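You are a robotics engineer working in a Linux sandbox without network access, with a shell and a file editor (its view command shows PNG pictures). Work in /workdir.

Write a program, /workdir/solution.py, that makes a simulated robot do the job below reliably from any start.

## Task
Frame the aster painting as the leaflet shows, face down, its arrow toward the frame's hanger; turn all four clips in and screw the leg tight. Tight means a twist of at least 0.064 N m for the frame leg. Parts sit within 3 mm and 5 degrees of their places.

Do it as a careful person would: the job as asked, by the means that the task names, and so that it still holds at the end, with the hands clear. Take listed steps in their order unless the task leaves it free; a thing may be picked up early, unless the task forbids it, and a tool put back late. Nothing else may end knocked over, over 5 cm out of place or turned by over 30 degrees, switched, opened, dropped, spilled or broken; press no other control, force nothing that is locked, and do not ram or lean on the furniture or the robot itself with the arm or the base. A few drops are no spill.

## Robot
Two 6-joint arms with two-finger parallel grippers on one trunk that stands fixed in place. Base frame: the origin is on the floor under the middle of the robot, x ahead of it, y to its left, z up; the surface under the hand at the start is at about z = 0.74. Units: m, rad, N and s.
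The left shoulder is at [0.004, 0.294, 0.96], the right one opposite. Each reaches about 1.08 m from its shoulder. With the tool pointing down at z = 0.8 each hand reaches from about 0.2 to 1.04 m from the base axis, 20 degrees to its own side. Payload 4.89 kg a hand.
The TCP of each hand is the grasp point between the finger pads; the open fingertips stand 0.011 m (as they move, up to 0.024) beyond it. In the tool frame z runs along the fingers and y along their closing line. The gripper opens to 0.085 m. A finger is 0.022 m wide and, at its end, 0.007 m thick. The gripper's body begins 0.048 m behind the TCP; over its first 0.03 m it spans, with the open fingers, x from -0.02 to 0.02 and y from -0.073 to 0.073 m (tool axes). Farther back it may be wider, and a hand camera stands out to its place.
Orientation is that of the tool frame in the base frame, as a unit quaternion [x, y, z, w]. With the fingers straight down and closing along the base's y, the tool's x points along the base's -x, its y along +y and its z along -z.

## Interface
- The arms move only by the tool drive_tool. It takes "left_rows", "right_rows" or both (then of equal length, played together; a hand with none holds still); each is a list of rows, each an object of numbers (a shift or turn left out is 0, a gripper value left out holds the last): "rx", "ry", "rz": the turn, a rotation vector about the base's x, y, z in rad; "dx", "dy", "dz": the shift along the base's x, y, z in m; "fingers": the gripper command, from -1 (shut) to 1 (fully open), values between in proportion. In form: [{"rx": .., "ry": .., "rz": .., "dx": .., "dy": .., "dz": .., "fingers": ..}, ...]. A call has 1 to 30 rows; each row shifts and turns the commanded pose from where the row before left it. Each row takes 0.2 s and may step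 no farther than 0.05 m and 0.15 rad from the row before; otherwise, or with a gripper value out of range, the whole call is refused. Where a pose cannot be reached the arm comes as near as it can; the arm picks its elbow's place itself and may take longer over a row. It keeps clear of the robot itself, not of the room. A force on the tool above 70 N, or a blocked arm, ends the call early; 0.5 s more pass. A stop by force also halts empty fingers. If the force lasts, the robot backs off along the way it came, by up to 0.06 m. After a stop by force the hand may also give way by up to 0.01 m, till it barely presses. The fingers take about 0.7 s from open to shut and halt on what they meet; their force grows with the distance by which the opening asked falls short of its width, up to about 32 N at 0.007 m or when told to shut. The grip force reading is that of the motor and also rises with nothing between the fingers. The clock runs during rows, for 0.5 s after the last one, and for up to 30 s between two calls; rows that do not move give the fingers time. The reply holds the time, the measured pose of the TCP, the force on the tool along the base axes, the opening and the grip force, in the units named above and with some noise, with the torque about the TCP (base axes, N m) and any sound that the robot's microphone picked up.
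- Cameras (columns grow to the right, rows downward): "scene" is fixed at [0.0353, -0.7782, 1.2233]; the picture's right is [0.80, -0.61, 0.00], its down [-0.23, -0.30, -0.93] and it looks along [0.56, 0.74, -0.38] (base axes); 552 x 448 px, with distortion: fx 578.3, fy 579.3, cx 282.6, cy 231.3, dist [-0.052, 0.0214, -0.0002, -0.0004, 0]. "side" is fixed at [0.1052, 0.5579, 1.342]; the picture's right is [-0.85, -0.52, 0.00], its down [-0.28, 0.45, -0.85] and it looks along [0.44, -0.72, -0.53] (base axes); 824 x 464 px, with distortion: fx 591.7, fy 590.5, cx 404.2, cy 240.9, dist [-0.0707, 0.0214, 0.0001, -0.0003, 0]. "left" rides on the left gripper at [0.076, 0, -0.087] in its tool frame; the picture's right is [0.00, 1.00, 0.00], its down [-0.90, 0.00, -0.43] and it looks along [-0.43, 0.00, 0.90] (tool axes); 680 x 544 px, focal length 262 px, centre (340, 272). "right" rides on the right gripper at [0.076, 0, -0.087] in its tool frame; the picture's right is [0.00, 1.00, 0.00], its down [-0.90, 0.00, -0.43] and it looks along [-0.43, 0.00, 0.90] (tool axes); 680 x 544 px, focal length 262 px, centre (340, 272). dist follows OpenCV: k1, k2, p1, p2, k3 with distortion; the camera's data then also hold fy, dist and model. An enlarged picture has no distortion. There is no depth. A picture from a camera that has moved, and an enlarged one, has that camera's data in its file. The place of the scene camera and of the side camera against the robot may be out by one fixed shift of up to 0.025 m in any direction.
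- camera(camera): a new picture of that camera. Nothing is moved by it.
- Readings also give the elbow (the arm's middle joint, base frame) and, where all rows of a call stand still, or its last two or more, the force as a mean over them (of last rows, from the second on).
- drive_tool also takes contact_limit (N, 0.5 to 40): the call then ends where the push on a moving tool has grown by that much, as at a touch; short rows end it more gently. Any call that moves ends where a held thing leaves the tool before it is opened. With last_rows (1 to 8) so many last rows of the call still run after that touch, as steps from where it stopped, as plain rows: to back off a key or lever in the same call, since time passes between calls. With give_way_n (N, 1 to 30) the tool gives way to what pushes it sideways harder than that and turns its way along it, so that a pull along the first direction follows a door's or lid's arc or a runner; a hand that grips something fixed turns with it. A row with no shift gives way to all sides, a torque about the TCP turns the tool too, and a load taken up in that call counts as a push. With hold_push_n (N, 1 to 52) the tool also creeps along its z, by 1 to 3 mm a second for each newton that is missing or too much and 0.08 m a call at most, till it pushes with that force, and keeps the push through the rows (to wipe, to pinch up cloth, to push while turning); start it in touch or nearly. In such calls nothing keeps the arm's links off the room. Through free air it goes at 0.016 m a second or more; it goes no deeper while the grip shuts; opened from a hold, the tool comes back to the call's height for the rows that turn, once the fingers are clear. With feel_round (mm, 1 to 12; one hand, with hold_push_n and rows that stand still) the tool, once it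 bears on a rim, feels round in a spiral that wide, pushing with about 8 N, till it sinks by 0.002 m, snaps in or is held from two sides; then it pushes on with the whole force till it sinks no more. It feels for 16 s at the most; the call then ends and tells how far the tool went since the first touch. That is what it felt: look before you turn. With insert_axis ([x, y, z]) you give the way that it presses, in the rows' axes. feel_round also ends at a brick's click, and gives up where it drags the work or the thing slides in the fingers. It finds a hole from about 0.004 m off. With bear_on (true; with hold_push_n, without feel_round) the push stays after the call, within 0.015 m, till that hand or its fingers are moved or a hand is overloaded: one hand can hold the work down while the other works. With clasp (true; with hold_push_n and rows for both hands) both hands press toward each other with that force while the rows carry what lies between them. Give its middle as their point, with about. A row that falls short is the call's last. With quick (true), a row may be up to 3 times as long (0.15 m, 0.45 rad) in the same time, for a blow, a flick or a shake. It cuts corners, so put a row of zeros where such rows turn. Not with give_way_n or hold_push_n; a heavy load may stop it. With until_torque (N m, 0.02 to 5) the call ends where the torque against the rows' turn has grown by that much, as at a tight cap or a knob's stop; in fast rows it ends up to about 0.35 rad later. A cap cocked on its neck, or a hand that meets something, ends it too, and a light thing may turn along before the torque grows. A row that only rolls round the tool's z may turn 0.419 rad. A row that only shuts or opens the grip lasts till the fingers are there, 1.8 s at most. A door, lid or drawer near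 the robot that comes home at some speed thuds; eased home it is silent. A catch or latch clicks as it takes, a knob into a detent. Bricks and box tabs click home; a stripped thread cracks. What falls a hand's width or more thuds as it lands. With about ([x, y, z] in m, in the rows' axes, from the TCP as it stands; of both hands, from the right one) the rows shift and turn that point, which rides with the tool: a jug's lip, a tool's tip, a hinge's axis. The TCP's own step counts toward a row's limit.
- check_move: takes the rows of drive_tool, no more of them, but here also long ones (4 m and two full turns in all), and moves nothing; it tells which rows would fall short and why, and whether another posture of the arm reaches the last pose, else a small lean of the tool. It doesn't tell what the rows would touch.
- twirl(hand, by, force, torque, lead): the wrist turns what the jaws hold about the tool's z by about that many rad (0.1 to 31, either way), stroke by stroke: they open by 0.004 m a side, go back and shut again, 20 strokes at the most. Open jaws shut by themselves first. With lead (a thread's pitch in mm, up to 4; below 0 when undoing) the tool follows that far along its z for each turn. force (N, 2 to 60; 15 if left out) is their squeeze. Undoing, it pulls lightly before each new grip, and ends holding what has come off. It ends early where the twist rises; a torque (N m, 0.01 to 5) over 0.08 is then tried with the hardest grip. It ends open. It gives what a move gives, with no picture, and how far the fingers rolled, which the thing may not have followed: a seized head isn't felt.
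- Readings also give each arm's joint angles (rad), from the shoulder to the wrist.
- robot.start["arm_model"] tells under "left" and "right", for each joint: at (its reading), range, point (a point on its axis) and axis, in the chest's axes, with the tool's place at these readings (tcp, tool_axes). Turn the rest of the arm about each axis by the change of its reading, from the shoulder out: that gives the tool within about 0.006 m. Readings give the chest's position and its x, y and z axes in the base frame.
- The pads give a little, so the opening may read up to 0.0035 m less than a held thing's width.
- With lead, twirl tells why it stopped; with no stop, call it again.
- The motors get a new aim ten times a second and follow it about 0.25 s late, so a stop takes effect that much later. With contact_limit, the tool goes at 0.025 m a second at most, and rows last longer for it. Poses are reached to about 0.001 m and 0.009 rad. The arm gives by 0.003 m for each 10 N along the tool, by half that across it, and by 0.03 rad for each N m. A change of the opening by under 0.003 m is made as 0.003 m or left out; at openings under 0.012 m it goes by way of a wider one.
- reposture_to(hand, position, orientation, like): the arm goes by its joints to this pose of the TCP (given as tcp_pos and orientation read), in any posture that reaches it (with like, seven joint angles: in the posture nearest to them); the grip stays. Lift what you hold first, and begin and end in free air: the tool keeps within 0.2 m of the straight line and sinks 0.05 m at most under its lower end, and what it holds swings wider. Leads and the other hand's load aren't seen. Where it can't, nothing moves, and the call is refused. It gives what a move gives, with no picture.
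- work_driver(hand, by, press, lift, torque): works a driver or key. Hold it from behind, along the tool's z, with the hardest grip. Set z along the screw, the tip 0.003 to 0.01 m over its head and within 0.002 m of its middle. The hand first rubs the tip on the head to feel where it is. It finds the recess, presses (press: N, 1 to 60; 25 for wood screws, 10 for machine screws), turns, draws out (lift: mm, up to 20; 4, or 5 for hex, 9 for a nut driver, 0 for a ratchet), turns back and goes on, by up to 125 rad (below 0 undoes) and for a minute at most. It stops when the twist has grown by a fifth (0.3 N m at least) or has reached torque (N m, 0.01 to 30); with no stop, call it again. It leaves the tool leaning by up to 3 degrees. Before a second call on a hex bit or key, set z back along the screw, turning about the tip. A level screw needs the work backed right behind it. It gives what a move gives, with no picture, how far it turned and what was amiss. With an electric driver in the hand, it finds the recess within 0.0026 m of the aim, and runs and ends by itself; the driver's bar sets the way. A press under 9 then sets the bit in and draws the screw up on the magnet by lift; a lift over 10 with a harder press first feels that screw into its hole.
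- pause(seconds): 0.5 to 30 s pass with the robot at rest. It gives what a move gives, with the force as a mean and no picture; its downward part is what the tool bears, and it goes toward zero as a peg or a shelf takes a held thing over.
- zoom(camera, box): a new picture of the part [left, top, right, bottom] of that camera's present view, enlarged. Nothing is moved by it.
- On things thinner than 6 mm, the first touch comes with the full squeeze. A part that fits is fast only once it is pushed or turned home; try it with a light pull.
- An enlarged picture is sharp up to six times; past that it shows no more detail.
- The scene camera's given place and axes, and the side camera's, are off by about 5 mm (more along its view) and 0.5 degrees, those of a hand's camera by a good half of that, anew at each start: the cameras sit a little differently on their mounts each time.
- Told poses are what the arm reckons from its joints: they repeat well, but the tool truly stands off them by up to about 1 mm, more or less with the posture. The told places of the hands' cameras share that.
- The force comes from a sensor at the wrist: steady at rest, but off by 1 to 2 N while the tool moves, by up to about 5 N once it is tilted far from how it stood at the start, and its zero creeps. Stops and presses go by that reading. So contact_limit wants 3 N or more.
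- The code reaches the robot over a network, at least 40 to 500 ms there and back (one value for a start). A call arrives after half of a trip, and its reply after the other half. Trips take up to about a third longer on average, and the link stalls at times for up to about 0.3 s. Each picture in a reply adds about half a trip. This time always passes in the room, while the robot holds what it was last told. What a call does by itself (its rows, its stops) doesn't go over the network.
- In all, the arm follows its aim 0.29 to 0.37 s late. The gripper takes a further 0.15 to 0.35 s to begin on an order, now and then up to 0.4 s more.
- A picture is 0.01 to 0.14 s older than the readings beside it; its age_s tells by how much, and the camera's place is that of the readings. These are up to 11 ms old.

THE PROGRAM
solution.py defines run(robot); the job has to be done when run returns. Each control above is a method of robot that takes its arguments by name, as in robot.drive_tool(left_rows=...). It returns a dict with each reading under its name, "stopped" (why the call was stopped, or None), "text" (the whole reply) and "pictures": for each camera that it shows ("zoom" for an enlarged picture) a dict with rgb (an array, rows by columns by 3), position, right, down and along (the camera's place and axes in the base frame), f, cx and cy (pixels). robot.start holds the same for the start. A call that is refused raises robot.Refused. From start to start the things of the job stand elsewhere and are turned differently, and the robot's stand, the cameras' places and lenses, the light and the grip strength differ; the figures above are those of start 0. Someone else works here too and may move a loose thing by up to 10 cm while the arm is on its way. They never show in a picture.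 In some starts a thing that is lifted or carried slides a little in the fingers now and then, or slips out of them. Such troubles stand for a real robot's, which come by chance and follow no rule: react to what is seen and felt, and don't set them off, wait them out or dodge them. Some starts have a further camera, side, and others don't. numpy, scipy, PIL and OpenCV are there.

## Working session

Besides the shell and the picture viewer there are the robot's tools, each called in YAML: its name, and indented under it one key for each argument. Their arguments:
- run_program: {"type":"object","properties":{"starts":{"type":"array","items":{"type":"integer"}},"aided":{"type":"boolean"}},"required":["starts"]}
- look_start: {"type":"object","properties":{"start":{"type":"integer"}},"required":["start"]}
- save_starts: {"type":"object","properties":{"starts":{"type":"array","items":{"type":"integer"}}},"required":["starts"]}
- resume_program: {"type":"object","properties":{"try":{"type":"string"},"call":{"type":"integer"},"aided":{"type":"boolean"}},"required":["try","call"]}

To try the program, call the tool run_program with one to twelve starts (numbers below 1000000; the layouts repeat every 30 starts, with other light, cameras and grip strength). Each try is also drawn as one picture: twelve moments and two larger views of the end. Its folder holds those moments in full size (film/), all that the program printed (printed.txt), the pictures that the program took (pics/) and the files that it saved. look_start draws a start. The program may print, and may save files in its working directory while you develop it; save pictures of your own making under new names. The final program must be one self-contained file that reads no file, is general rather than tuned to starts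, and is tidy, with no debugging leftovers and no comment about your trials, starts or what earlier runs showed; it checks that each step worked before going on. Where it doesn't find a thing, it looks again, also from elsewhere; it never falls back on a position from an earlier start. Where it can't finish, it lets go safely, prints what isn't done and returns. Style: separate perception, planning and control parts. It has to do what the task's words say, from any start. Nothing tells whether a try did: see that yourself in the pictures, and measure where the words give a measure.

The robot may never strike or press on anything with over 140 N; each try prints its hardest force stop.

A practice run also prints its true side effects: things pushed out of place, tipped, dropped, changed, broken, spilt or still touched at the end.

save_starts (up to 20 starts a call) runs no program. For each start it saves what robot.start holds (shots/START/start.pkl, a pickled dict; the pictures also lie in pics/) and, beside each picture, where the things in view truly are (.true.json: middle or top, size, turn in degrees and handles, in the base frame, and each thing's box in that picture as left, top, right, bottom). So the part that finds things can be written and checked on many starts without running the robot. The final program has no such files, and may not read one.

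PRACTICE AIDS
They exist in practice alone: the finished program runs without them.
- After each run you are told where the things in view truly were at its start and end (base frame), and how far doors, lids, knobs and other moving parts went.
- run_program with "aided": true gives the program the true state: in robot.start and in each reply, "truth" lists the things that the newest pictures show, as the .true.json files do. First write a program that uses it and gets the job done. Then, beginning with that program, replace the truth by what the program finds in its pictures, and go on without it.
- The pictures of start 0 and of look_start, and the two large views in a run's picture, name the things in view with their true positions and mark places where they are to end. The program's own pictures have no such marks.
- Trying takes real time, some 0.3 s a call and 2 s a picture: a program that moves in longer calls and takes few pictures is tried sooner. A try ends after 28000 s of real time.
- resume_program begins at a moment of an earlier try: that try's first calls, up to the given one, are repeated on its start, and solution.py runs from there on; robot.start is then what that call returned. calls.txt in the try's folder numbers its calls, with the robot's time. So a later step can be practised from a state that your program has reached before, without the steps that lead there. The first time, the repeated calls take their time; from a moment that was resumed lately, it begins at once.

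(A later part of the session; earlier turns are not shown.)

```bash
cd /workdir; cat src/00_head.py src/10_perception.py
```

```text
"""Frame the aster painting: lay in the four sheets, turn the clips in, screw the leg on.

The file has five parts: what is known of the kit and the gripper, perception,
planning, control, and the job that ties them together. Lengths are in metres,
angles in degrees unless a name says otherwise.
"""
from dataclasses import dataclass
from functools import partial

import cv2
import numpy as np
from scipy import ndimage
from scipy.optimize import least_squares
from scipy.spatial.transform import Rotation

# ---------------------------------------------------------------------------
# The kit, the gripper and basic geometry
# ---------------------------------------------------------------------------

X, Y, Z = np.eye(3)

BOARD_HEIGHT_GUESS = 0.748      # of the green drawing board; measured before the work begins

# The frame's own axes: x points away from the hanger, z = 0 is its rim.
FRAME_SIZE = np.array([0.142, 0.192])
FRAME_HEIGHT = 0.016
REBATE_SIZE = np.array([0.104, 0.154])
REBATE_DEPTH = 0.010

# A sheet's own axes are the frame's once it lies in it as the leaflet shows.
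SHEET_SIZE = np.array([0.102, 0.152])
THICKNESS = {"pane": 0.002, "mount": 0.002, "painting": 0.002, "backboard": 0.003}
STACK = tuple(THICKNESS)        # the leaflet's order, from the front of the frame to its back
BOSS_RADIUS, BOSS_HEIGHT = 0.0085, 0.006

HOLDER_SIZE = np.array([0.0195, 0.07])      # the slotted blocks that the sheets stand in
BLOCK_SIZE = np.array([0.030, 0.030])       # the block that the leg stands on
STAND_HEIGHT = 0.012

SCREW_RADIUS = 0.003
FIN_REACH, FIN_HEIGHT = 0.014, 0.012        # a clip's grip: from its screw, over the rim
LEG_WIDTH, LEG_LENGTH, STUD_LENGTH = 0.015, 0.062, 0.005
LEG_PITCH = 0.8                             # mm a turn
LEG_TORQUE = 0.12                           # N m; well over the 0.064 that counts as tight

FULL_OPENING = 0.085
CAMERA_IN_TOOL = np.array([0.076, 0.0, -0.087])


def turn(axis, degrees):
    return Rotation.from_rotvec(np.radians(degrees) * np.asarray(axis, float)).as_matrix()


def unit(vector):
    return vector / np.linalg.norm(vector, axis=-1, keepdims=True)


def sign(value):
    return 1.0 if value >= 0 else -1.0


def wrap(degrees, period=360.0):
    return (degrees + period / 2) % period - period / 2


def heading(vector):
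    return np.degrees(np.arctan2(vector[1], vector[0]))


def axes_from(x, z):
    """Right-handed axes with this z, and x as near to the given one as can be."""
    z = unit(np.asarray(z, float))
    y = unit(np.cross(z, x))
    return np.column_stack([np.cross(y, z), y, z])


def fingertip(opening):
    """How far the fingertips stand beyond the TCP; they swing back as they open."""
    link, swing = 0.057, max(opening / 2 - 0.005, 0.0)
    return 0.0237 - link + np.sqrt(link ** 2 - swing ** 2)


@dataclass(frozen=True, eq=False)
class Pose:
    """A place and a set of axes (the columns)."""
    origin: np.ndarray
    axes: np.ndarray

    @staticmethod
    def level(origin, yaw=0.0):
        return Pose(np.asarray(origin, float), turn(Z, yaw))

    x = property(lambda self: self.axes[:, 0])
    y = property(lambda self: self.axes[:, 1])
    z = property(lambda self: self.axes[:, 2])

    def at(self, local):
        return self.origin + np.asarray(local, float) @ self.axes.T

    def local(self, points):
        return (np.asarray(points, float) - self.origin) @ self.axes

    def moved_to(self, origin):
        return Pose(np.asarray(origin, float), self.axes)

    def shifted(self, shift):
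        return self.moved_to(self.origin + shift)

    def turned(self, rotation, about=None):
        about = self.origin if about is None else about
        return Pose(about + rotation @ (self.origin - about), rotation @ self.axes)

    def carrying(self, other):
        """The pose that is `other` when told in this pose's axes."""
        return Pose(self.at(other.origin), self.axes @ other.axes)

    def relative(self, other):
        """`other` told in this pose's axes."""
        return Pose(self.local(other.origin), self.axes.T @ other.axes)

    def nudged(self, change):
        """Shifted and turned in its own axes by six numbers (m, rad)."""
        change = np.asarray(change, float)
        return self.carrying(Pose(change[:3], Rotation.from_rotvec(change[3:]).as_matrix()))

    def step_to(self, other):
        """The shift and the rotation vector (rad) that lead to another pose."""
        return other.origin - self.origin, Rotation.from_matrix(other.axes @ self.axes.T).as_rotvec()


# ---------------------------------------------------------------------------
# Perception
# ---------------------------------------------------------------------------

class View:
    """A hand camera's picture, with the tool's pose and opening at that time.

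    `mount` is the camera's error on its mount, as a nudge of the tool's pose.
    """

    def __init__(self, picture, tool, opening, mount):
        self.rgb = cv2.GaussianBlur(picture["rgb"].astype(np.float32), (0, 0), 0.6)
        self.focal, self.centre = picture["f"], np.array([picture["cx"], picture["cy"]])
        self.tool, self.opening = tool, opening
        self.told = Pose(np.asarray(picture["position"], float),
                         np.column_stack([picture[k] for k in ("right", "down", "along")]))
        self.camera = self.told.nudged(mount)

    def remounted(self, mount):
        self.camera = self.told.nudged(mount)
        return self

    def project(self, points, camera=None):
        seen = (camera or self.camera).local(points)
        return self.centre + self.focal * seen[..., :2] / np.maximum(seen[..., 2:], 1e-3)

    def rays(self, pixels):
        flat = (np.asarray(pixels, float) - self.centre) / self.focal
        return np.concatenate([flat, np.ones_like(flat[..., :1])], -1) @ self.camera.axes.T

    def behind_hand(self, points):
        """Which points the gripper itself may hide."""
        eye, far = self.tool.local(self.camera.origin), self.tool.local(points)
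        hidden = np.zeros(far.shape[:-1], bool)
        for face in (0.014, 0.0, -0.014):
            share = (face - eye[0]) / np.minimum(far[..., 0] - eye[0], -1e-6)
            side = np.abs(eye[1] + share * (far[..., 1] - eye[1])) - self.opening / 2
            back = fingertip(self.opening) + 0.005 - (eye[2] + share * (far[..., 2] - eye[2]))
            finger = (back > 0) & (side > -0.005) & (side < 0.014 + np.maximum(back - 0.02, 0) * 1.5)
            hidden |= (share < 1) & (finger | (back > 0.048))
        return hidden

    def colours_at(self, pixels):
        """Colours at these pixels, NaN outside the picture."""
        spots = np.moveaxis(pixels[..., ::-1] - 0.5, -1, 0)
        return np.stack([ndimage.map_coordinates(self.rgb[..., k], spots, order=1, cval=np.nan)
                         for k in range(3)], -1)

    def colours(self, points):
        """Colours at these points, NaN where they are out of sight."""
        colours = self.colours_at(self.project(points))
        colours[self.behind_hand(points)] = np.nan
        return colours


def woodiness(colours):
    red, _, blue = np.moveaxis(colours, -1, 0)
    return (red - blue) / (red + blue + 20)


def is_wood(colours):
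    return woodiness(colours) > 0.22


def is_green(colours):
    red, green, blue = np.moveaxis(colours, -1, 0)
    return (2 * green - red - blue) / (2 * green + red + blue + 20) > 0.035


def is_bare_board(colours):
    """Which colours are green and no redder than most green ones, as wood behind the pane is."""
    green = is_green(colours)
    redness = (colours[..., 0] - colours[..., 1]) / (colours[..., 0] + colours[..., 1] + 20)
    return green & (redness < np.median(redness[green]) + 0.04) if green.any() else green


def is_red(colours):
    red, green, blue = np.moveaxis(colours, -1, 0)
    return (red - green > 0.25 * (red + green)) & (green - blue < 0.3 * (red - green))


def is_violet(colours):
    _, green, blue = np.moveaxis(colours, -1, 0)
    return blue > 1.05 * green + 3


def is_odd(colours):
    """Which colours differ in hue from the most common one."""
    hue = colours / (colours.sum(-1, keepdims=True) + 20)
    return np.abs(hue - np.nanmedian(hue.reshape(-1, 3), 0)).sum(-1) > 0.09


def is_seen(colours):
    return np.isfinite(colours[..., 0])


def share(test, colours):
    """The share of the seen colours that pass the test."""
    return test(colours).sum() / max(is_seen(colours).sum(), 1)


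def grid(pose, size, step):
    """Points on a rectangle in the pose's x-y plane; rows run along x."""
    x, y = (np.arange(-n, n + 1) * step for n in np.round(np.array(size) / 2 / step))
    return pose.at(np.stack(np.broadcast_arrays(x[:, None], y[None, :], 0.0), -1))


def vote(views, points, test):
    """For each point: in how many views it passes the test, and in how many it is seen."""
    samples = [view.colours(points) for view in views]
    return sum(test(c).astype(int) for c in samples), sum(is_seen(c).astype(int) for c in samples)


def within(pose, size, points):
    return np.all(np.abs(pose.local(points)[..., :2]) <= np.array(size) / 2, -1)


def stencil(outer, inner, yaw, step):
    """An averaging kernel over a turned rectangle, less an inner one."""
    span = np.hypot(*outer)
    cells, middle = grid(Pose.level([0, 0, 0]), (span, span), step), Pose.level([0, 0, 0], yaw)
    kernel = within(middle, outer, cells)
    if inner is not None:
        kernel &= ~within(middle, inner, cells)
    return kernel / kernel.sum()


def average(image, kernel):
    return cv2.filter2D(image.astype(np.float32), -1, kernel.astype(np.float32),
                        borderType=cv2.BORDER_CONSTANT)


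def best_matches(score, yaws, plane, points, least, apart):
    """Level poses at the peaks of score(yaw), a map over a plane's grid points; the best first."""
    best, best_yaw = np.full(points.shape[:2], -np.inf), np.zeros(points.shape[:2])
    for yaw in yaws:
        scores = score(yaw)
        best_yaw[scores > best] = yaw
        best = np.maximum(best, scores)
    poses = []
    while best.max() > least:
        peak = np.unravel_index(best.argmax(), best.shape)
        poses.append(Pose.level(points[peak], heading(plane.x) + best_yaw[peak]))
        best[np.linalg.norm(points - points[peak], axis=-1) < apart] = -np.inf
    return poses


def rectangle(size):
    """The four sides of a rectangle, anticlockwise, as pairs of points."""
    corners = np.array([[1, -1, 0], [1, 1, 0], [-1, 1, 0], [-1, -1, 0]]) * np.append(size, 0) / 2
    return np.stack([corners, np.roll(corners, -1, 0)], 1)


def trace_edges(view, sides, outward, reach, contrast, floor):
    """The strongest edge within reach of each stretch of these sides.

    Returns the side's number and the edge's pixel for each stretch that has one,
    and for each side how many of its stretches are in sight.
    """
    shares = np.linspace(0.06, 0.94, 20)[:, None, None] + np.linspace(-0.02, 0.02, 5)[None, :, None]
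    numbers, marks, in_sight = [], [], []
    for number, ((start, end), out) in enumerate(zip(sides, outward)):
        points = start + shares * (end - start)
        pixels = view.project(points)
        along = unit(view.project(end) - view.project(start))
        across = np.array([along[1], -along[0]])
        across *= np.sign((view.project(start + 0.001 * out) - view.project(start)) @ across) or 1
        span = reach * view.focal / view.camera.local((start + end) / 2)[2] + 2
        offsets = np.arange(-span, span + 0.25, 0.5)
        profile = view.colours_at(pixels[:, :, None] + offsets[:, None] * across).mean(1)
        strength = contrast(profile[:, :-4], profile[:, 4:])
        usable = np.isfinite(strength).all(1) & ~view.behind_hand(points).any(1)
        in_sight.append(usable.sum())
        for pixel, row in zip(pixels[usable, 2], strength[usable]):
            peak = row.argmax()
            if 0 < peak < len(row) - 1 and row[peak] > floor:
                before, top, after = row[peak - 1:peak + 2]
                fine = 0.5 * (before - after) / min(before - 2 * top + after, -1e-9)
                numbers.append(number)
                marks.append(pixel + (offsets[peak + 2] + 0.5 * fine) * across)
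    return np.array(numbers, int), np.reshape(marks, (-1, 2)), np.array(in_sight)


def fit_outline(views, outline, spread, reaches, contrast, floor):
    """Fit numbers, all 0 at first, so that an outline lies on the pictures' edges.

    outline(numbers, view) gives the sides, their outward directions and the camera;
    `spread` is how far each number is likely to be off. Returns the numbers and, for
    each side, the share of it that lies on an edge (NaN if it is out of sight).
    """
    def misses(numbers, traces):
        parts = []
        for view, (which, marks, _) in zip(views, traces):
            sides, _, camera = outline(numbers, view)
            ends = view.project(sides, camera)[which]
            along, offset = unit(ends[:, 1] - ends[:, 0]), marks - ends[:, 0]
            scale = camera.local(sides.mean(1))[which, 2] / view.focal
            parts.append((along[:, 0] * offset[:, 1] - along[:, 1] * offset[:, 0]) * scale)
        return np.concatenate(parts)

    def softened(numbers, traces, noise):
        error = misses(numbers, traces) / noise
        return np.concatenate([np.sign(error) * np.sqrt(np.log1p(error ** 2)), numbers / spread])

    spread = np.asarray(spread, float)
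    numbers = np.zeros(len(spread))
    for reach in reaches:
        traces = []
        for view in views:
            sides, outward, camera = outline(numbers, view)
            as_seen = view.camera.carrying(camera.relative(Pose(np.zeros(3), np.eye(3))))
            traces.append(trace_edges(view, as_seen.at(sides), outward, reach, contrast, floor))
        numbers = least_squares(softened, numbers, x_scale=spread, args=(traces, reach / 4),
                                max_nfev=25).x
    in_sight = sum(trace[2] for trace in traces)
    hits = np.concatenate([trace[0] for trace in traces])[np.abs(misses(numbers, traces)) < 0.0012]
    return numbers, np.bincount(hits, minlength=len(in_sight)) / np.where(in_sight > 4, in_sight, np.nan)


def borne_out(support, least):
    """Whether a rectangle's sides that are in sight fix its pose and all lie on edges."""
    seen = np.isfinite(support)
    return seen[0::2].any() and seen[1::2].any() and support[seen].min() > least


def wood_ends(inner, outer):
    step = inner - outer
    return (step[..., 0] - step[..., 1]) / (inner + outer)[..., :2].mean((1, 2))[:, None]


def colour_changes(inner, outer):
    return np.abs(inner - outer).mean(-1) / (inner + outer).mean((1, 2))[:, None]


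def slid(pose, numbers):
    """A pose after a shift along its x and y and a turn about its z."""
    return pose.nudged([numbers[0], numbers[1], 0, 0, 0, numbers[2]])


def outline_of(pose, size):
    sides = rectangle(size)
    return pose.at(sides), unit(sides.mean(1)) @ pose.axes.T


def fit_wooden_top(view, guess, size, reaches=(0.008, 0.003, 0.0015), least=0.4):
    """The pose of a level wooden rectangle near the guess, or None if it isn't there."""
    def outline(numbers, view):
        return *outline_of(slid(guess, numbers), size), view.camera

    numbers, support = fit_outline([view], outline, (0.01, 0.01, 0.1), reaches, wood_ends, 0.04)
    return slid(guess, numbers) if borne_out(support, least) else None


def find_ring(view, plane, size, radius):
    """The middle of the clearest circle of this radius in a patch of a plane, and its contrast."""
    step = radius / 20
    points = grid(plane, np.array(size) + 2.4 * radius, step)
    colours = np.log(view.colours(points) + 10)
    slopes = np.nan_to_num(np.stack(np.gradient(colours, axis=(0, 1))))
    score = np.zeros(points.shape[:2])
    for angle in np.radians(np.arange(0, 360, 10)):
        way = np.array([np.cos(angle), np.sin(angle)])
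        across = np.sqrt(np.abs(np.tensordot(way, slopes, 1)).mean(-1))
        score += ndimage.shift(across, -20 * way, order=1) / 36
    best = np.unravel_index(ndimage.gaussian_filter(score, 0.8).argmax(), score.shape)
    return points[best], score[best] / max(np.median(score), 1e-6)


# --- the frame

def spot_frame(views, rim_height):
    """Search the table for a ring of wood with the green board round it."""
    step = 0.003
    table = Pose.level([0.5, 0, rim_height])
    points = grid(table, (0.7, 1.2), step)
    (wood, seen), (green, _) = vote(views, points, is_wood), vote(views, points, is_green)
    wood, green = wood / np.maximum(seen, 1), green / np.maximum(seen, 1)

    def score(yaw):
        return (average(wood, stencil(FRAME_SIZE, REBATE_SIZE, yaw, step))
                + average(green - wood, stencil(FRAME_SIZE + 0.024, FRAME_SIZE, yaw, step)))

    found = best_matches(score, range(-90, 90, 3), table, points, least=1.2, apart=0.2)
    return found[0] if found else None


def spot_board(views, height):
    """The middle of the green board's top, y along its length, or None."""
    points = grid(Pose.level([0.5, 0, height]), (0.8, 1.4), 0.004)
    green, seen = vote(views, points, is_green)
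    labels, count = ndimage.label(ndimage.binary_opening(green > seen / 3, iterations=2))
    if count == 0:
        return None
    largest = labels == np.bincount(labels[labels > 0]).argmax()
    middle, size, angle = cv2.minAreaRect(points[largest][:, :2].astype(np.float32))
    return Pose.level([*middle, height], wrap(angle + (90 if size[0] > size[1] else 0), 180))


def calibrate(views, frame, height_known):
    """The camera's error on its mount and the frame's pose, from views all round it."""
    def placed(numbers):
        return slid(frame, numbers).shifted(numbers[3] * Z)

    def outline(numbers, view):
        return *outline_of(placed(numbers), FRAME_SIZE), view.told.nudged(numbers[4:])

    spread = (0.01, 0.01, 0.1, 1e-5 if height_known else 0.02) + (0.004,) * 3 + (0.008,) * 3
    numbers, support = fit_outline(views, outline, spread, (0.012, 0.004, 0.0015, 0.001),
                                   wood_ends, 0.04)
    return (numbers[4:], placed(numbers)) if borne_out(support, 0.8) else None


def facing_from_hanger(view, frame):
    """The frame's pose with its x away from the hanger, or None if no hanger shows."""
    bare = [share(is_wood, view.colours(grid(frame.shifted(side * 0.065 * frame.x),
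                                             (0.004, 0.036), 0.001))) for side in (-1, 1)]
    if abs(bare[0] - bare[1]) < 0.4:
        return None
    return frame if bare[0] < bare[1] else frame.turned(turn(Z, 180))


@dataclass(frozen=True, eq=False)
class Clip:
    """A turn clip in the frame's axes: its screw, and the way that it points."""
    screw: np.ndarray
    pointing: float

    @property
    def inward(self):
        across = np.argmax(np.abs(self.screw[:2]) - REBATE_SIZE / 2)
        return heading(-sign(self.screw[across]) * np.eye(3)[across])

    @property
    def to_go(self):
        return wrap(self.inward - self.pointing)


def find_clips(view, frame):
    """The turn clips in sight: dark bars with a bright screw head at one end, on the rim."""
    step = 0.0004
    points = grid(frame.shifted(0.0015 * Z), FRAME_SIZE, step)
    spots = frame.local(points)[..., :2]
    colours = view.colours(points)
    red, _, blue = np.moveaxis(colours, -1, 0)
    on_rim = ((np.abs(spots) - REBATE_SIZE / 2).max(-1) > 0.003) & np.isfinite(red)
    if on_rim.sum() < 1000:
        return []
    wood = np.median(red[on_rim])
    red, blue = np.nan_to_num(red / wood, nan=1.0), np.nan_to_num(blue / wood)
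    radii = np.linalg.norm(grid(Pose.level([0, 0, 0]), (0.01, 0.01), step), axis=-1)
    head, plate = radii < SCREW_RADIUS - 0.0004, np.abs(radii - SCREW_RADIUS - 0.001) < 0.0005
    headness = (average(blue, head / head.sum()) - average(red, plate / plate.sum())) * on_rim
    metal = np.clip((0.3 - red + blue) / 0.15, 0, 1) * (red < 0.75) * ~is_green(colours)
    clips = []
    while headness.max() > 0.05 and len(clips) < 4:
        screw = spots.reshape(-1, 2)[headness.argmax()]
        distance = np.linalg.norm(spots - screw, axis=-1)
        headness[distance < 0.03] = 0
        near = (distance > 0.009) & (distance < 0.019)
        ways, weights = unit(spots[near] - screw), metal[near]
        way = max(ways[::10], key=lambda way: weights[ways @ way > 0.96].sum())
        for _ in range(3):
            way = unit((weights * (ways @ way > 0.9)) @ ways + 1e-9 * way)
        if weights[ways @ way > 0.98].mean() > 0.5:
            clips.append(Clip(np.append(screw, 0), heading(way)))
    return clips


def find_boss(view, frame):
    """The middle of the boss's top on a backboard that lies in the frame, or None."""
    top = frame.shifted((sum(THICKNESS.values()) - REBATE_DEPTH + BOSS_HEIGHT) * Z)
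    middle, contrast = find_ring(view, top, (0.07, 0.03), BOSS_RADIUS)
    return middle if contrast > 1.6 else None


# --- the sheets and their stands

def find_stands(views, board, frame):
    """The tops of the holders and of the leg's block: wood that hides the board in every view."""
    step = 0.0015
    points = grid(board, (0.6, 1.0), step)
    bare = vote(views, points, is_bare_board)[0] > 0
    wood = vote(views, points, is_wood)[0] > 0
    covered = ndimage.binary_fill_holes(bare) & ~bare & wood & ~within(frame, FRAME_SIZE + 0.01, points)

    def blobs(size, yaws):
        def score(yaw):
            return (average(covered, stencil(size, None, yaw, step))
                    - average(covered, stencil(size + 0.012, size, yaw, step)))

        return best_matches(score, yaws, board, points + STAND_HEIGHT * Z, least=0.62, apart=0.06)

    return blobs(HOLDER_SIZE, range(-90, 90, 2)), blobs(BLOCK_SIZE, range(-45, 45, 5))


def fit_standing(view, holder):
    """The sheet in a holder, x up and z toward the camera, or None if none stands there."""
    foot = holder.origin - STAND_HEIGHT * Z
    toward = holder.x * sign(holder.local(view.camera.origin)[0])
    upright = Pose(foot + SHEET_SIZE[0] / 2 * Z, axes_from(Z, toward))

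    def placed(numbers):
        return upright.shifted(numbers[0] * upright.y).turned(
            turn(upright.y, np.degrees(numbers[1])), foot)

    def outline(numbers, view):
        sides, outward = outline_of(placed(numbers), SHEET_SIZE)
        return sides[[0, 1, 3]], outward[[0, 1, 3]], view.camera

    fits = [fit_outline([view], lambda numbers, view: outline(numbers + [shift, 0], view),
                        (0.01, 0.03), (0.006, 0.003, 0.002), colour_changes, 0.015) + (shift,)
            for shift in (0.0, -0.01, 0.01, -0.02, 0.02)]
    numbers, support, shift = max(fits, key=lambda fit: np.nansum(fit[1]))
    return placed(numbers + [shift, 0]) if np.nansum(support) > 1.3 else None


def read_face(view, face):
    """What sheet this face (z toward the camera) belongs to, and the sheet's own pose.

    The pose is None for the backboard's blank side, which tells nothing of the boss.
    """
    points = grid(face, SHEET_SIZE - 0.014, 0.001)
    colours = view.colours(points)
    x, y = np.moveaxis(face.local(points)[..., :2], -1, 0)
    ends, window = np.abs(y) > 0.061, (np.abs(x) < 0.028) & (np.abs(y) > 0.036) & (np.abs(y) < 0.05)

    def posed(x_sign, z_sign):
        return Pose(face.origin, axes_from(sign(x_sign) * face.x, z_sign * face.z))

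    if share(is_wood, colours[ends | window]) > 0.6:
        odd = ndimage.binary_closing(is_odd(colours), iterations=2)
        labels, _ = ndimage.label(ndimage.binary_opening(odd, iterations=2))
        for label, box in enumerate(ndimage.find_objects(labels), 1):
            blob = labels == label
            if blob.sum() > 60 and np.abs(y[box]).max() < 0.02:
                return "backboard", posed(x[blob].mean(), 1)
        return "backboard", None
    if share(is_green, colours[window]) > 0.5:
        return "pane" if share(is_green, colours[ends]) > 0.5 else "mount", face
    red, violet = is_red(colours), is_violet(colours)
    if red.sum() > max(violet.sum(), 200):
        widths = red.sum(1)
        rows = np.flatnonzero(widths)
        head = x[widths > 0.7 * widths.max(), 0].mean() - x[rows, 0].mean()
        return "painting", posed(-head, 1)
    if violet.sum() > 200:
        return "painting", posed(-x[violet].mean(), -1)
    return None, None
```

```bash
cd /workdir; cat src/20_planning.py src/30_control.py
```

```text
# ---------------------------------------------------------------------------
# Planning: where the tool has to be
# ---------------------------------------------------------------------------

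GRIP_DEPTH = 0.032          # how much of a sheet, or of the leg, lies between the fingers
BOSS_BERTH = 0.025          # how far beside its boss the backboard is gripped
ENTRY_YAW = 32              # a sheet enters the rebate askew, so that its ends clear the rim
LEAN = 60                   # the slope at which the fingers open to lower it
LOWERING_OPENING = 0.020
LEG_REACH = LEG_LENGTH + STUD_LENGTH + fingertip(LEG_WIDTH) - GRIP_DEPTH    # from TCP to stud tip
LOOK_HEIGHT = 0.22          # of the camera over the frame
HEADROOM = 0.022            # under a carried thing
CLEAR_HEIGHT = 0.16         # of the TCP over the board: the fingers pass over all that stands

# Where a sheet's height in the frame is felt: two opposite corners, then the others.
SEAT_PROBES = np.array([[1, 1, 0], [-1, -1, 0], [1, -1, 0], [-1, 1, 0]]) * [0.036, 0.058, 0]


def downward(camera_side):
    """Tool axes with the fingers straight down and the camera on this side."""
    return axes_from(camera_side, -Z)


def either_way(direction, preferred):
    return direction * sign(direction @ preferred)


def eye_at(eye, axes):
    """The tool's pose that puts its camera at the eye."""
    return Pose(eye - axes @ CAMERA_IN_TOOL, axes)


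def over_frame(frame, camera_side, shift=(0.0, 0.0), height=LOOK_HEIGHT):
    """A pose from which the camera sees the whole rim, and none of the frame's outer walls."""
    return eye_at(frame.at([*shift, height]) + 0.03 * camera_side, downward(camera_side))


def calibration_tour(frame, easy):
    """Poses that show the frame with the camera turned, tilted, near and far."""
    along, across = either_way(frame.y, easy), either_way(frame.x, easy)
    tilted = turn(np.cross(Z, across), -20) @ downward(across)
    return [over_frame(frame, -along, (0.03, 0), 0.33),
            over_frame(frame, -along, (-0.04, 0)),
            eye_at(frame.at([0, 0, LOOK_HEIGHT]) + 0.02 * across, tilted),
            over_frame(frame, along, (-0.04, 0), 0.33),
            over_frame(frame, along, (0.04, 0))]


def survey_tour(board, easy, stagger):
    """Poses that show one end of the board from before, above and behind what stands on it."""
    outward, before = either_way(board.y, easy), either_way(board.x, -X)
    end = board.origin + (0.24 + stagger) * outward + 0.31 * Z
    return [eye_at(end + 0.16 * before, downward(before)),
            eye_at(end + 0.01 * before, downward(outward)),
            eye_at(end - 0.13 * before, downward(outward))]


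def facing_holder(holder, easy, from_behind=False):
    """A pose that shows a face of the sheet in a holder."""
    before, along = either_way(holder.x, -X), either_way(holder.y, easy)
    if from_behind:
        return eye_at(holder.origin - 0.08 * before + 0.02 * along + 0.29 * Z, downward(along))
    return eye_at(holder.origin + 0.09 * before + 0.28 * Z, downward(before))


def over_stand(stand, camera_side):
    return eye_at(stand.origin + 0.26 * Z, downward(camera_side))


def upright_in(holder, sheet, symmetric, frame):
    """A sheet's pose once the fingers have set it upright in its holder's slot.

    One that fits either way round is given the axes that spare the hand a half turn.
    """
    x, z = sign(sheet.x[2]) * Z, either_way(holder.x, sheet.z)
    if symmetric:
        x, z = -Z, either_way(holder.x, frame.x)
    along = holder.local(sheet.origin)[1]
    return Pose(holder.at([0, along, SHEET_SIZE[0] / 2 - STAND_HEIGHT]), axes_from(x, z))


def sheet_grip(kind, sheet, camera_side, clips):
    """The tool's pose in a standing sheet's own axes: on its upper edge, from above."""
    top = sign(sheet.x[2])
    beside = 0.0
    if kind == "backboard":
        in_the_way = [clip.screw[1] for clip in clips if top * clip.screw[0] > REBATE_SIZE[0] / 2]
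        beside = -sign(sum(in_the_way)) * BOSS_BERTH
    return Pose(np.array([top * (SHEET_SIZE[0] / 2 + fingertip(0) - GRIP_DEPTH), beside, 0]),
                axes_from(sign(camera_side @ sheet.y) * Y, -top * X))


def stack_height(kinds):
    """The top of these sheets in the frame, over its rim."""
    return sum(THICKNESS[kind] for kind in kinds) - REBATE_DEPTH


class LayDown:
    """The tool's poses for laying a sheet, held by a long edge, into the rebate.

    The sheet is stood in the rebate, leant over with its foot against the wall, and
    let down on the lower finger like a lid.
    """

    def __init__(self, kind, grip, frame):
        self.grip, self.frame = grip, frame
        self.thickness = THICKNESS[kind]
        self.floor = stack_height(STACK[:STACK.index(kind)])
        self.ground = -FRAME_HEIGHT if kind == STACK[0] else self.floor     # under it when askew
        self.afloat = 0.7 * self.floor      # a foot at this height is between the walls, and free
        self.top = sign(grip.origin[0])

    @property
    def depth(self):
        return SHEET_SIZE[0] / 2 + fingertip(0) - abs(self.grip.origin[0])

    @property
    def reach(self):
        """From the TCP to the sheet's foot."""
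        return SHEET_SIZE[0] / 2 + abs(self.grip.origin[0])

    def holding(self, foot, slope):
        axes = turn(Y, -self.top * slope)
        sheet = Pose(foot + self.top * SHEET_SIZE[0] / 2 * axes[:, 0], axes)
        return self.frame.carrying(sheet).carrying(self.grip)

    def upright(self, foot_height, yaw=0.0):
        return self.holding(foot_height * Z, 90).turned(turn(Z, yaw), self.frame.origin)

    def leaning_over(self):
        slope = np.radians(LEAN)
        to_wall = REBATE_SIZE[0] / 2 - self.thickness / 2 * np.sin(slope) - 0.0005
        return [self.holding([-self.top * to_wall * part, 0,
                              self.floor + 0.001 + self.thickness / 2 * np.cos(slope) * part],
                             90 - (90 - LEAN) * part) for part in np.linspace(0.1, 1, 10)]

    def lowering(self):
        """With the fingers open: down the arc, a push toward the wall, and away."""
        held = self.frame.relative(self.holding(np.zeros(3), LEAN))
        pad_normal = turn(Y, -self.top * LEAN)[:, 2]

        def bearing(slope, depth):
            run = (REBATE_SIZE[0] / 2 - self.thickness * np.sin(slope)
                   - SHEET_SIZE[0] * np.cos(slope))
            edge = np.array([-self.top * run, held.origin[1],
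                             self.floor + SHEET_SIZE[0] * np.sin(slope)])
            return self.frame.carrying(held.moved_to(
                edge + pad_normal * LOWERING_OPENING / 2
                - held.z * (fingertip(LOWERING_OPENING) - depth)))

        last_depth, lean = 0.011, np.radians(LEAN)
        edge_height = 0.003 + 0.007 * np.cos(lean) + last_depth * np.sin(lean)
        slopes = np.linspace(lean - 0.1, np.arcsin((edge_height - self.floor) / SHEET_SIZE[0]), 12)
        arc = [bearing(*step) for step in zip(slopes, np.linspace(self.depth, last_depth, 12))]
        away = self.top * self.frame.x
        return arc + [arc[-1].shifted(0.001 * mm * away) for mm in (-1, -2, -2, *range(0, 18, 2))]


def slide_off_rim(heights):
    """Where to press on a sheet that has these heights at the probes, and which way to push it."""
    slope = np.array(heights) @ np.sign(SEAT_PROBES) / 2
    uphill = np.sign(slope) * (np.abs(slope) > max(0.6 * np.abs(slope).max(), 0.001))
    return uphill * SEAT_PROBES[0], -0.004 * uphill


def clip_swing(frame, clip, easy):
    """The tool's poses that take a clip by its fin and swing it in."""
    screw = frame.at(clip.screw)
    pointing = frame.axes @ turn(Z, clip.pointing)[:, 0]
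    camera_side = pointing * sign(turn(Z, clip.to_go / 2) @ pointing @ easy)
    grip = Pose(screw + FIN_REACH * pointing + (0.0045 + fingertip(0)) * Z, downward(camera_side))
    return [grip.turned(turn(Z, angle), screw) for angle in np.linspace(0, clip.to_go, 13)]


def holding_leg(stud_tip):
    return Pose(stud_tip + LEG_REACH * Z, downward(-X))


def carrying_height(start, end, standing, board):
    """How high a held thing's foot must pass between two places: over all that stands near the way."""
    way = np.linspace(start, end, 12)
    near = [height for place, size, height in standing
            if np.any(np.all(np.abs(place.local(way)[:, :2]) < size, -1))]
    return board.origin[2] + max(near, default=FRAME_HEIGHT + FIN_HEIGHT) + HEADROOM


# ---------------------------------------------------------------------------
# Control
# ---------------------------------------------------------------------------

class Failed(Exception):
    """A step can't be done."""


class Slipped(Exception):
    """The held thing has left the fingers."""


class Hand:
    """One arm with its gripper and camera."""

    def __init__(self, robot, name):
        self.robot, self.name = robot, name
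        self.side = 1.0 if name == "left" else -1.0
        self.easy = unit(-X + 0.7 * self.side * Y)      # the camera's side with the wrist mid-range
        self.mount = np.zeros(6)
        self.held_width = self.taken_at = None
        self.read(robot.start)

    def read(self, reply):
        self.reply = reply
        self.pose = Pose(np.array(self.reading("tcp_pos"), float),
                         Rotation.from_quat(self.reading("orientation")).as_matrix())
        self.opening = self.reading("finger_gap")

    def reading(self, name):
        return self.reply[f"{self.name}_{name}"]

    def drive(self, rows, **options):
        """Play rows; returns why they were cut short, or None."""
        for first in range(0, len(rows), 30):
            self.read(self.robot.drive_tool(**{f"{self.name}_rows": rows[first:first + 30]}, **options))
            stopped = self.reply["stopped"]
            if self.held_width and (self.opening < self.held_width / 2 or "held thing" in (stopped or "")):
                self.held_width = None
                raise Slipped()
            if stopped:
                return stopped
        return None

    def follow(self, poses, step=0.04, opening=None, **options):
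        """Go through the poses in straight lines, at most `step` a row."""
        rows, here = [], self.pose
        for pose in poses:
            shift, twist = here.step_to(pose)
            count = int(max(np.linalg.norm(shift) / step, np.linalg.norm(twist) / 0.14)) + 1
            row = dict(zip(("dx", "dy", "dz", "rx", "ry", "rz"), (np.append(shift, twist) / count).tolist()))
            rows += [dict(row) for _ in range(count)]
            here = pose
        if opening is not None:
            rows[0]["fingers"] = 2 * opening / FULL_OPENING - 1
        return self.drive(rows + [{}], **options)

    def is_at(self, pose, tolerance):
        shift, twist = self.pose.step_to(pose)
        return np.linalg.norm(shift) < tolerance and np.linalg.norm(twist) < 0.01 + 8 * tolerance

    def move(self, pose, via=(), step=0.04, opening=None, tolerance=0.003):
        """Go to a pose through free air, and make sure of it."""
        for _ in range(3):
            stopped = self.follow([*via, pose], step, opening)
            if stopped and "held thing" not in stopped:
                raise Failed(f"the {self.name} hand was stopped: {stopped}")
            if self.is_at(pose, tolerance):
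                return
            via = ()
        if not self.is_at(pose, max(tolerance, 0.003)):
            raise Failed(f"the {self.name} hand can't reach {pose.origin.round(3)}")

    def travel(self, pose, height, step=0.04, opening=None, tolerance=0.003):
        """Go to a pose, crossing no lower than this height and never winding the wrist round."""
        rest = downward(self.easy)
        ends = [Rotation.from_matrix(p.axes @ rest.T).as_rotvec() for p in (self.pose, pose)]
        start, end = (p.origin + max(height - p.origin[2], 0) * Z for p in (self.pose, pose))
        via = [Pose(start + (end - start) * part,
                    Rotation.from_rotvec(ends[0] + (ends[1] - ends[0]) * part).as_matrix() @ rest)
               for part in (0.0, 0.5, 1.0)]
        self.move(pose, via, step, opening, tolerance)

    def feel(self, pose, step=0.0015, force=4):
        """Go slowly toward a pose; tells whether something firm was met on the way."""
        for _ in range(5):
            before = self.pose
            if self.follow([pose], step, contact_limit=force) is None:
                return False
            if self.is_at(before, 0.0008):
                break
            step = min(step, 0.001)
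        return True

    def height_under(self, point, camera_side, lowest, highest):
        """The height of what lies under a point, felt with the shut fingertips, or None."""
        def tips_at(height):
            return Pose(np.append(point[:2], height + fingertip(0)), downward(camera_side))

        self.travel(tips_at(highest), highest + fingertip(0) + 0.01, opening=0.0)
        if not self.feel(tips_at(lowest)):
            return None
        return self.pose.origin[2] - fingertip(0)

    def drag(self, poses, step=0.004):
        """Press on what the fingertips touch, and take it along."""
        self.follow([self.pose] * 4 + list(poses), step, hold_push_n=4)

    def rise(self, by, step=0.04):
        self.move(self.pose.shifted(by * Z), step=step)

    def open(self, opening):
        self.held_width = None
        self.drive([{"fingers": 2 * opening / FULL_OPENING - 1}])

    def grip(self, width):
        """Shut the fingers; tells whether they hold something about that wide."""
        self.open(0.0)
        if not width / 2 < self.opening < width + 0.003:
            return False
        self.held_width, self.taken_at = self.opening, self.pose
        return True

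    def look(self):
        picture = self.robot.camera(camera=self.name)["pictures"][self.name]
        return View(picture, self.pose, self.opening, self.mount)

    def screw_in(self, torque, lead):
        """Turn what is between the fingers by up to six turns; tells whether it took the torque."""
        self.held_width = None
        for _ in range(3):
            self.read(self.robot.twirl(hand=self.name, by=4 * np.pi, force=15, lead=lead, torque=torque))
            if "torque asked for" in self.reply["text"]:
                return True
        return False
```

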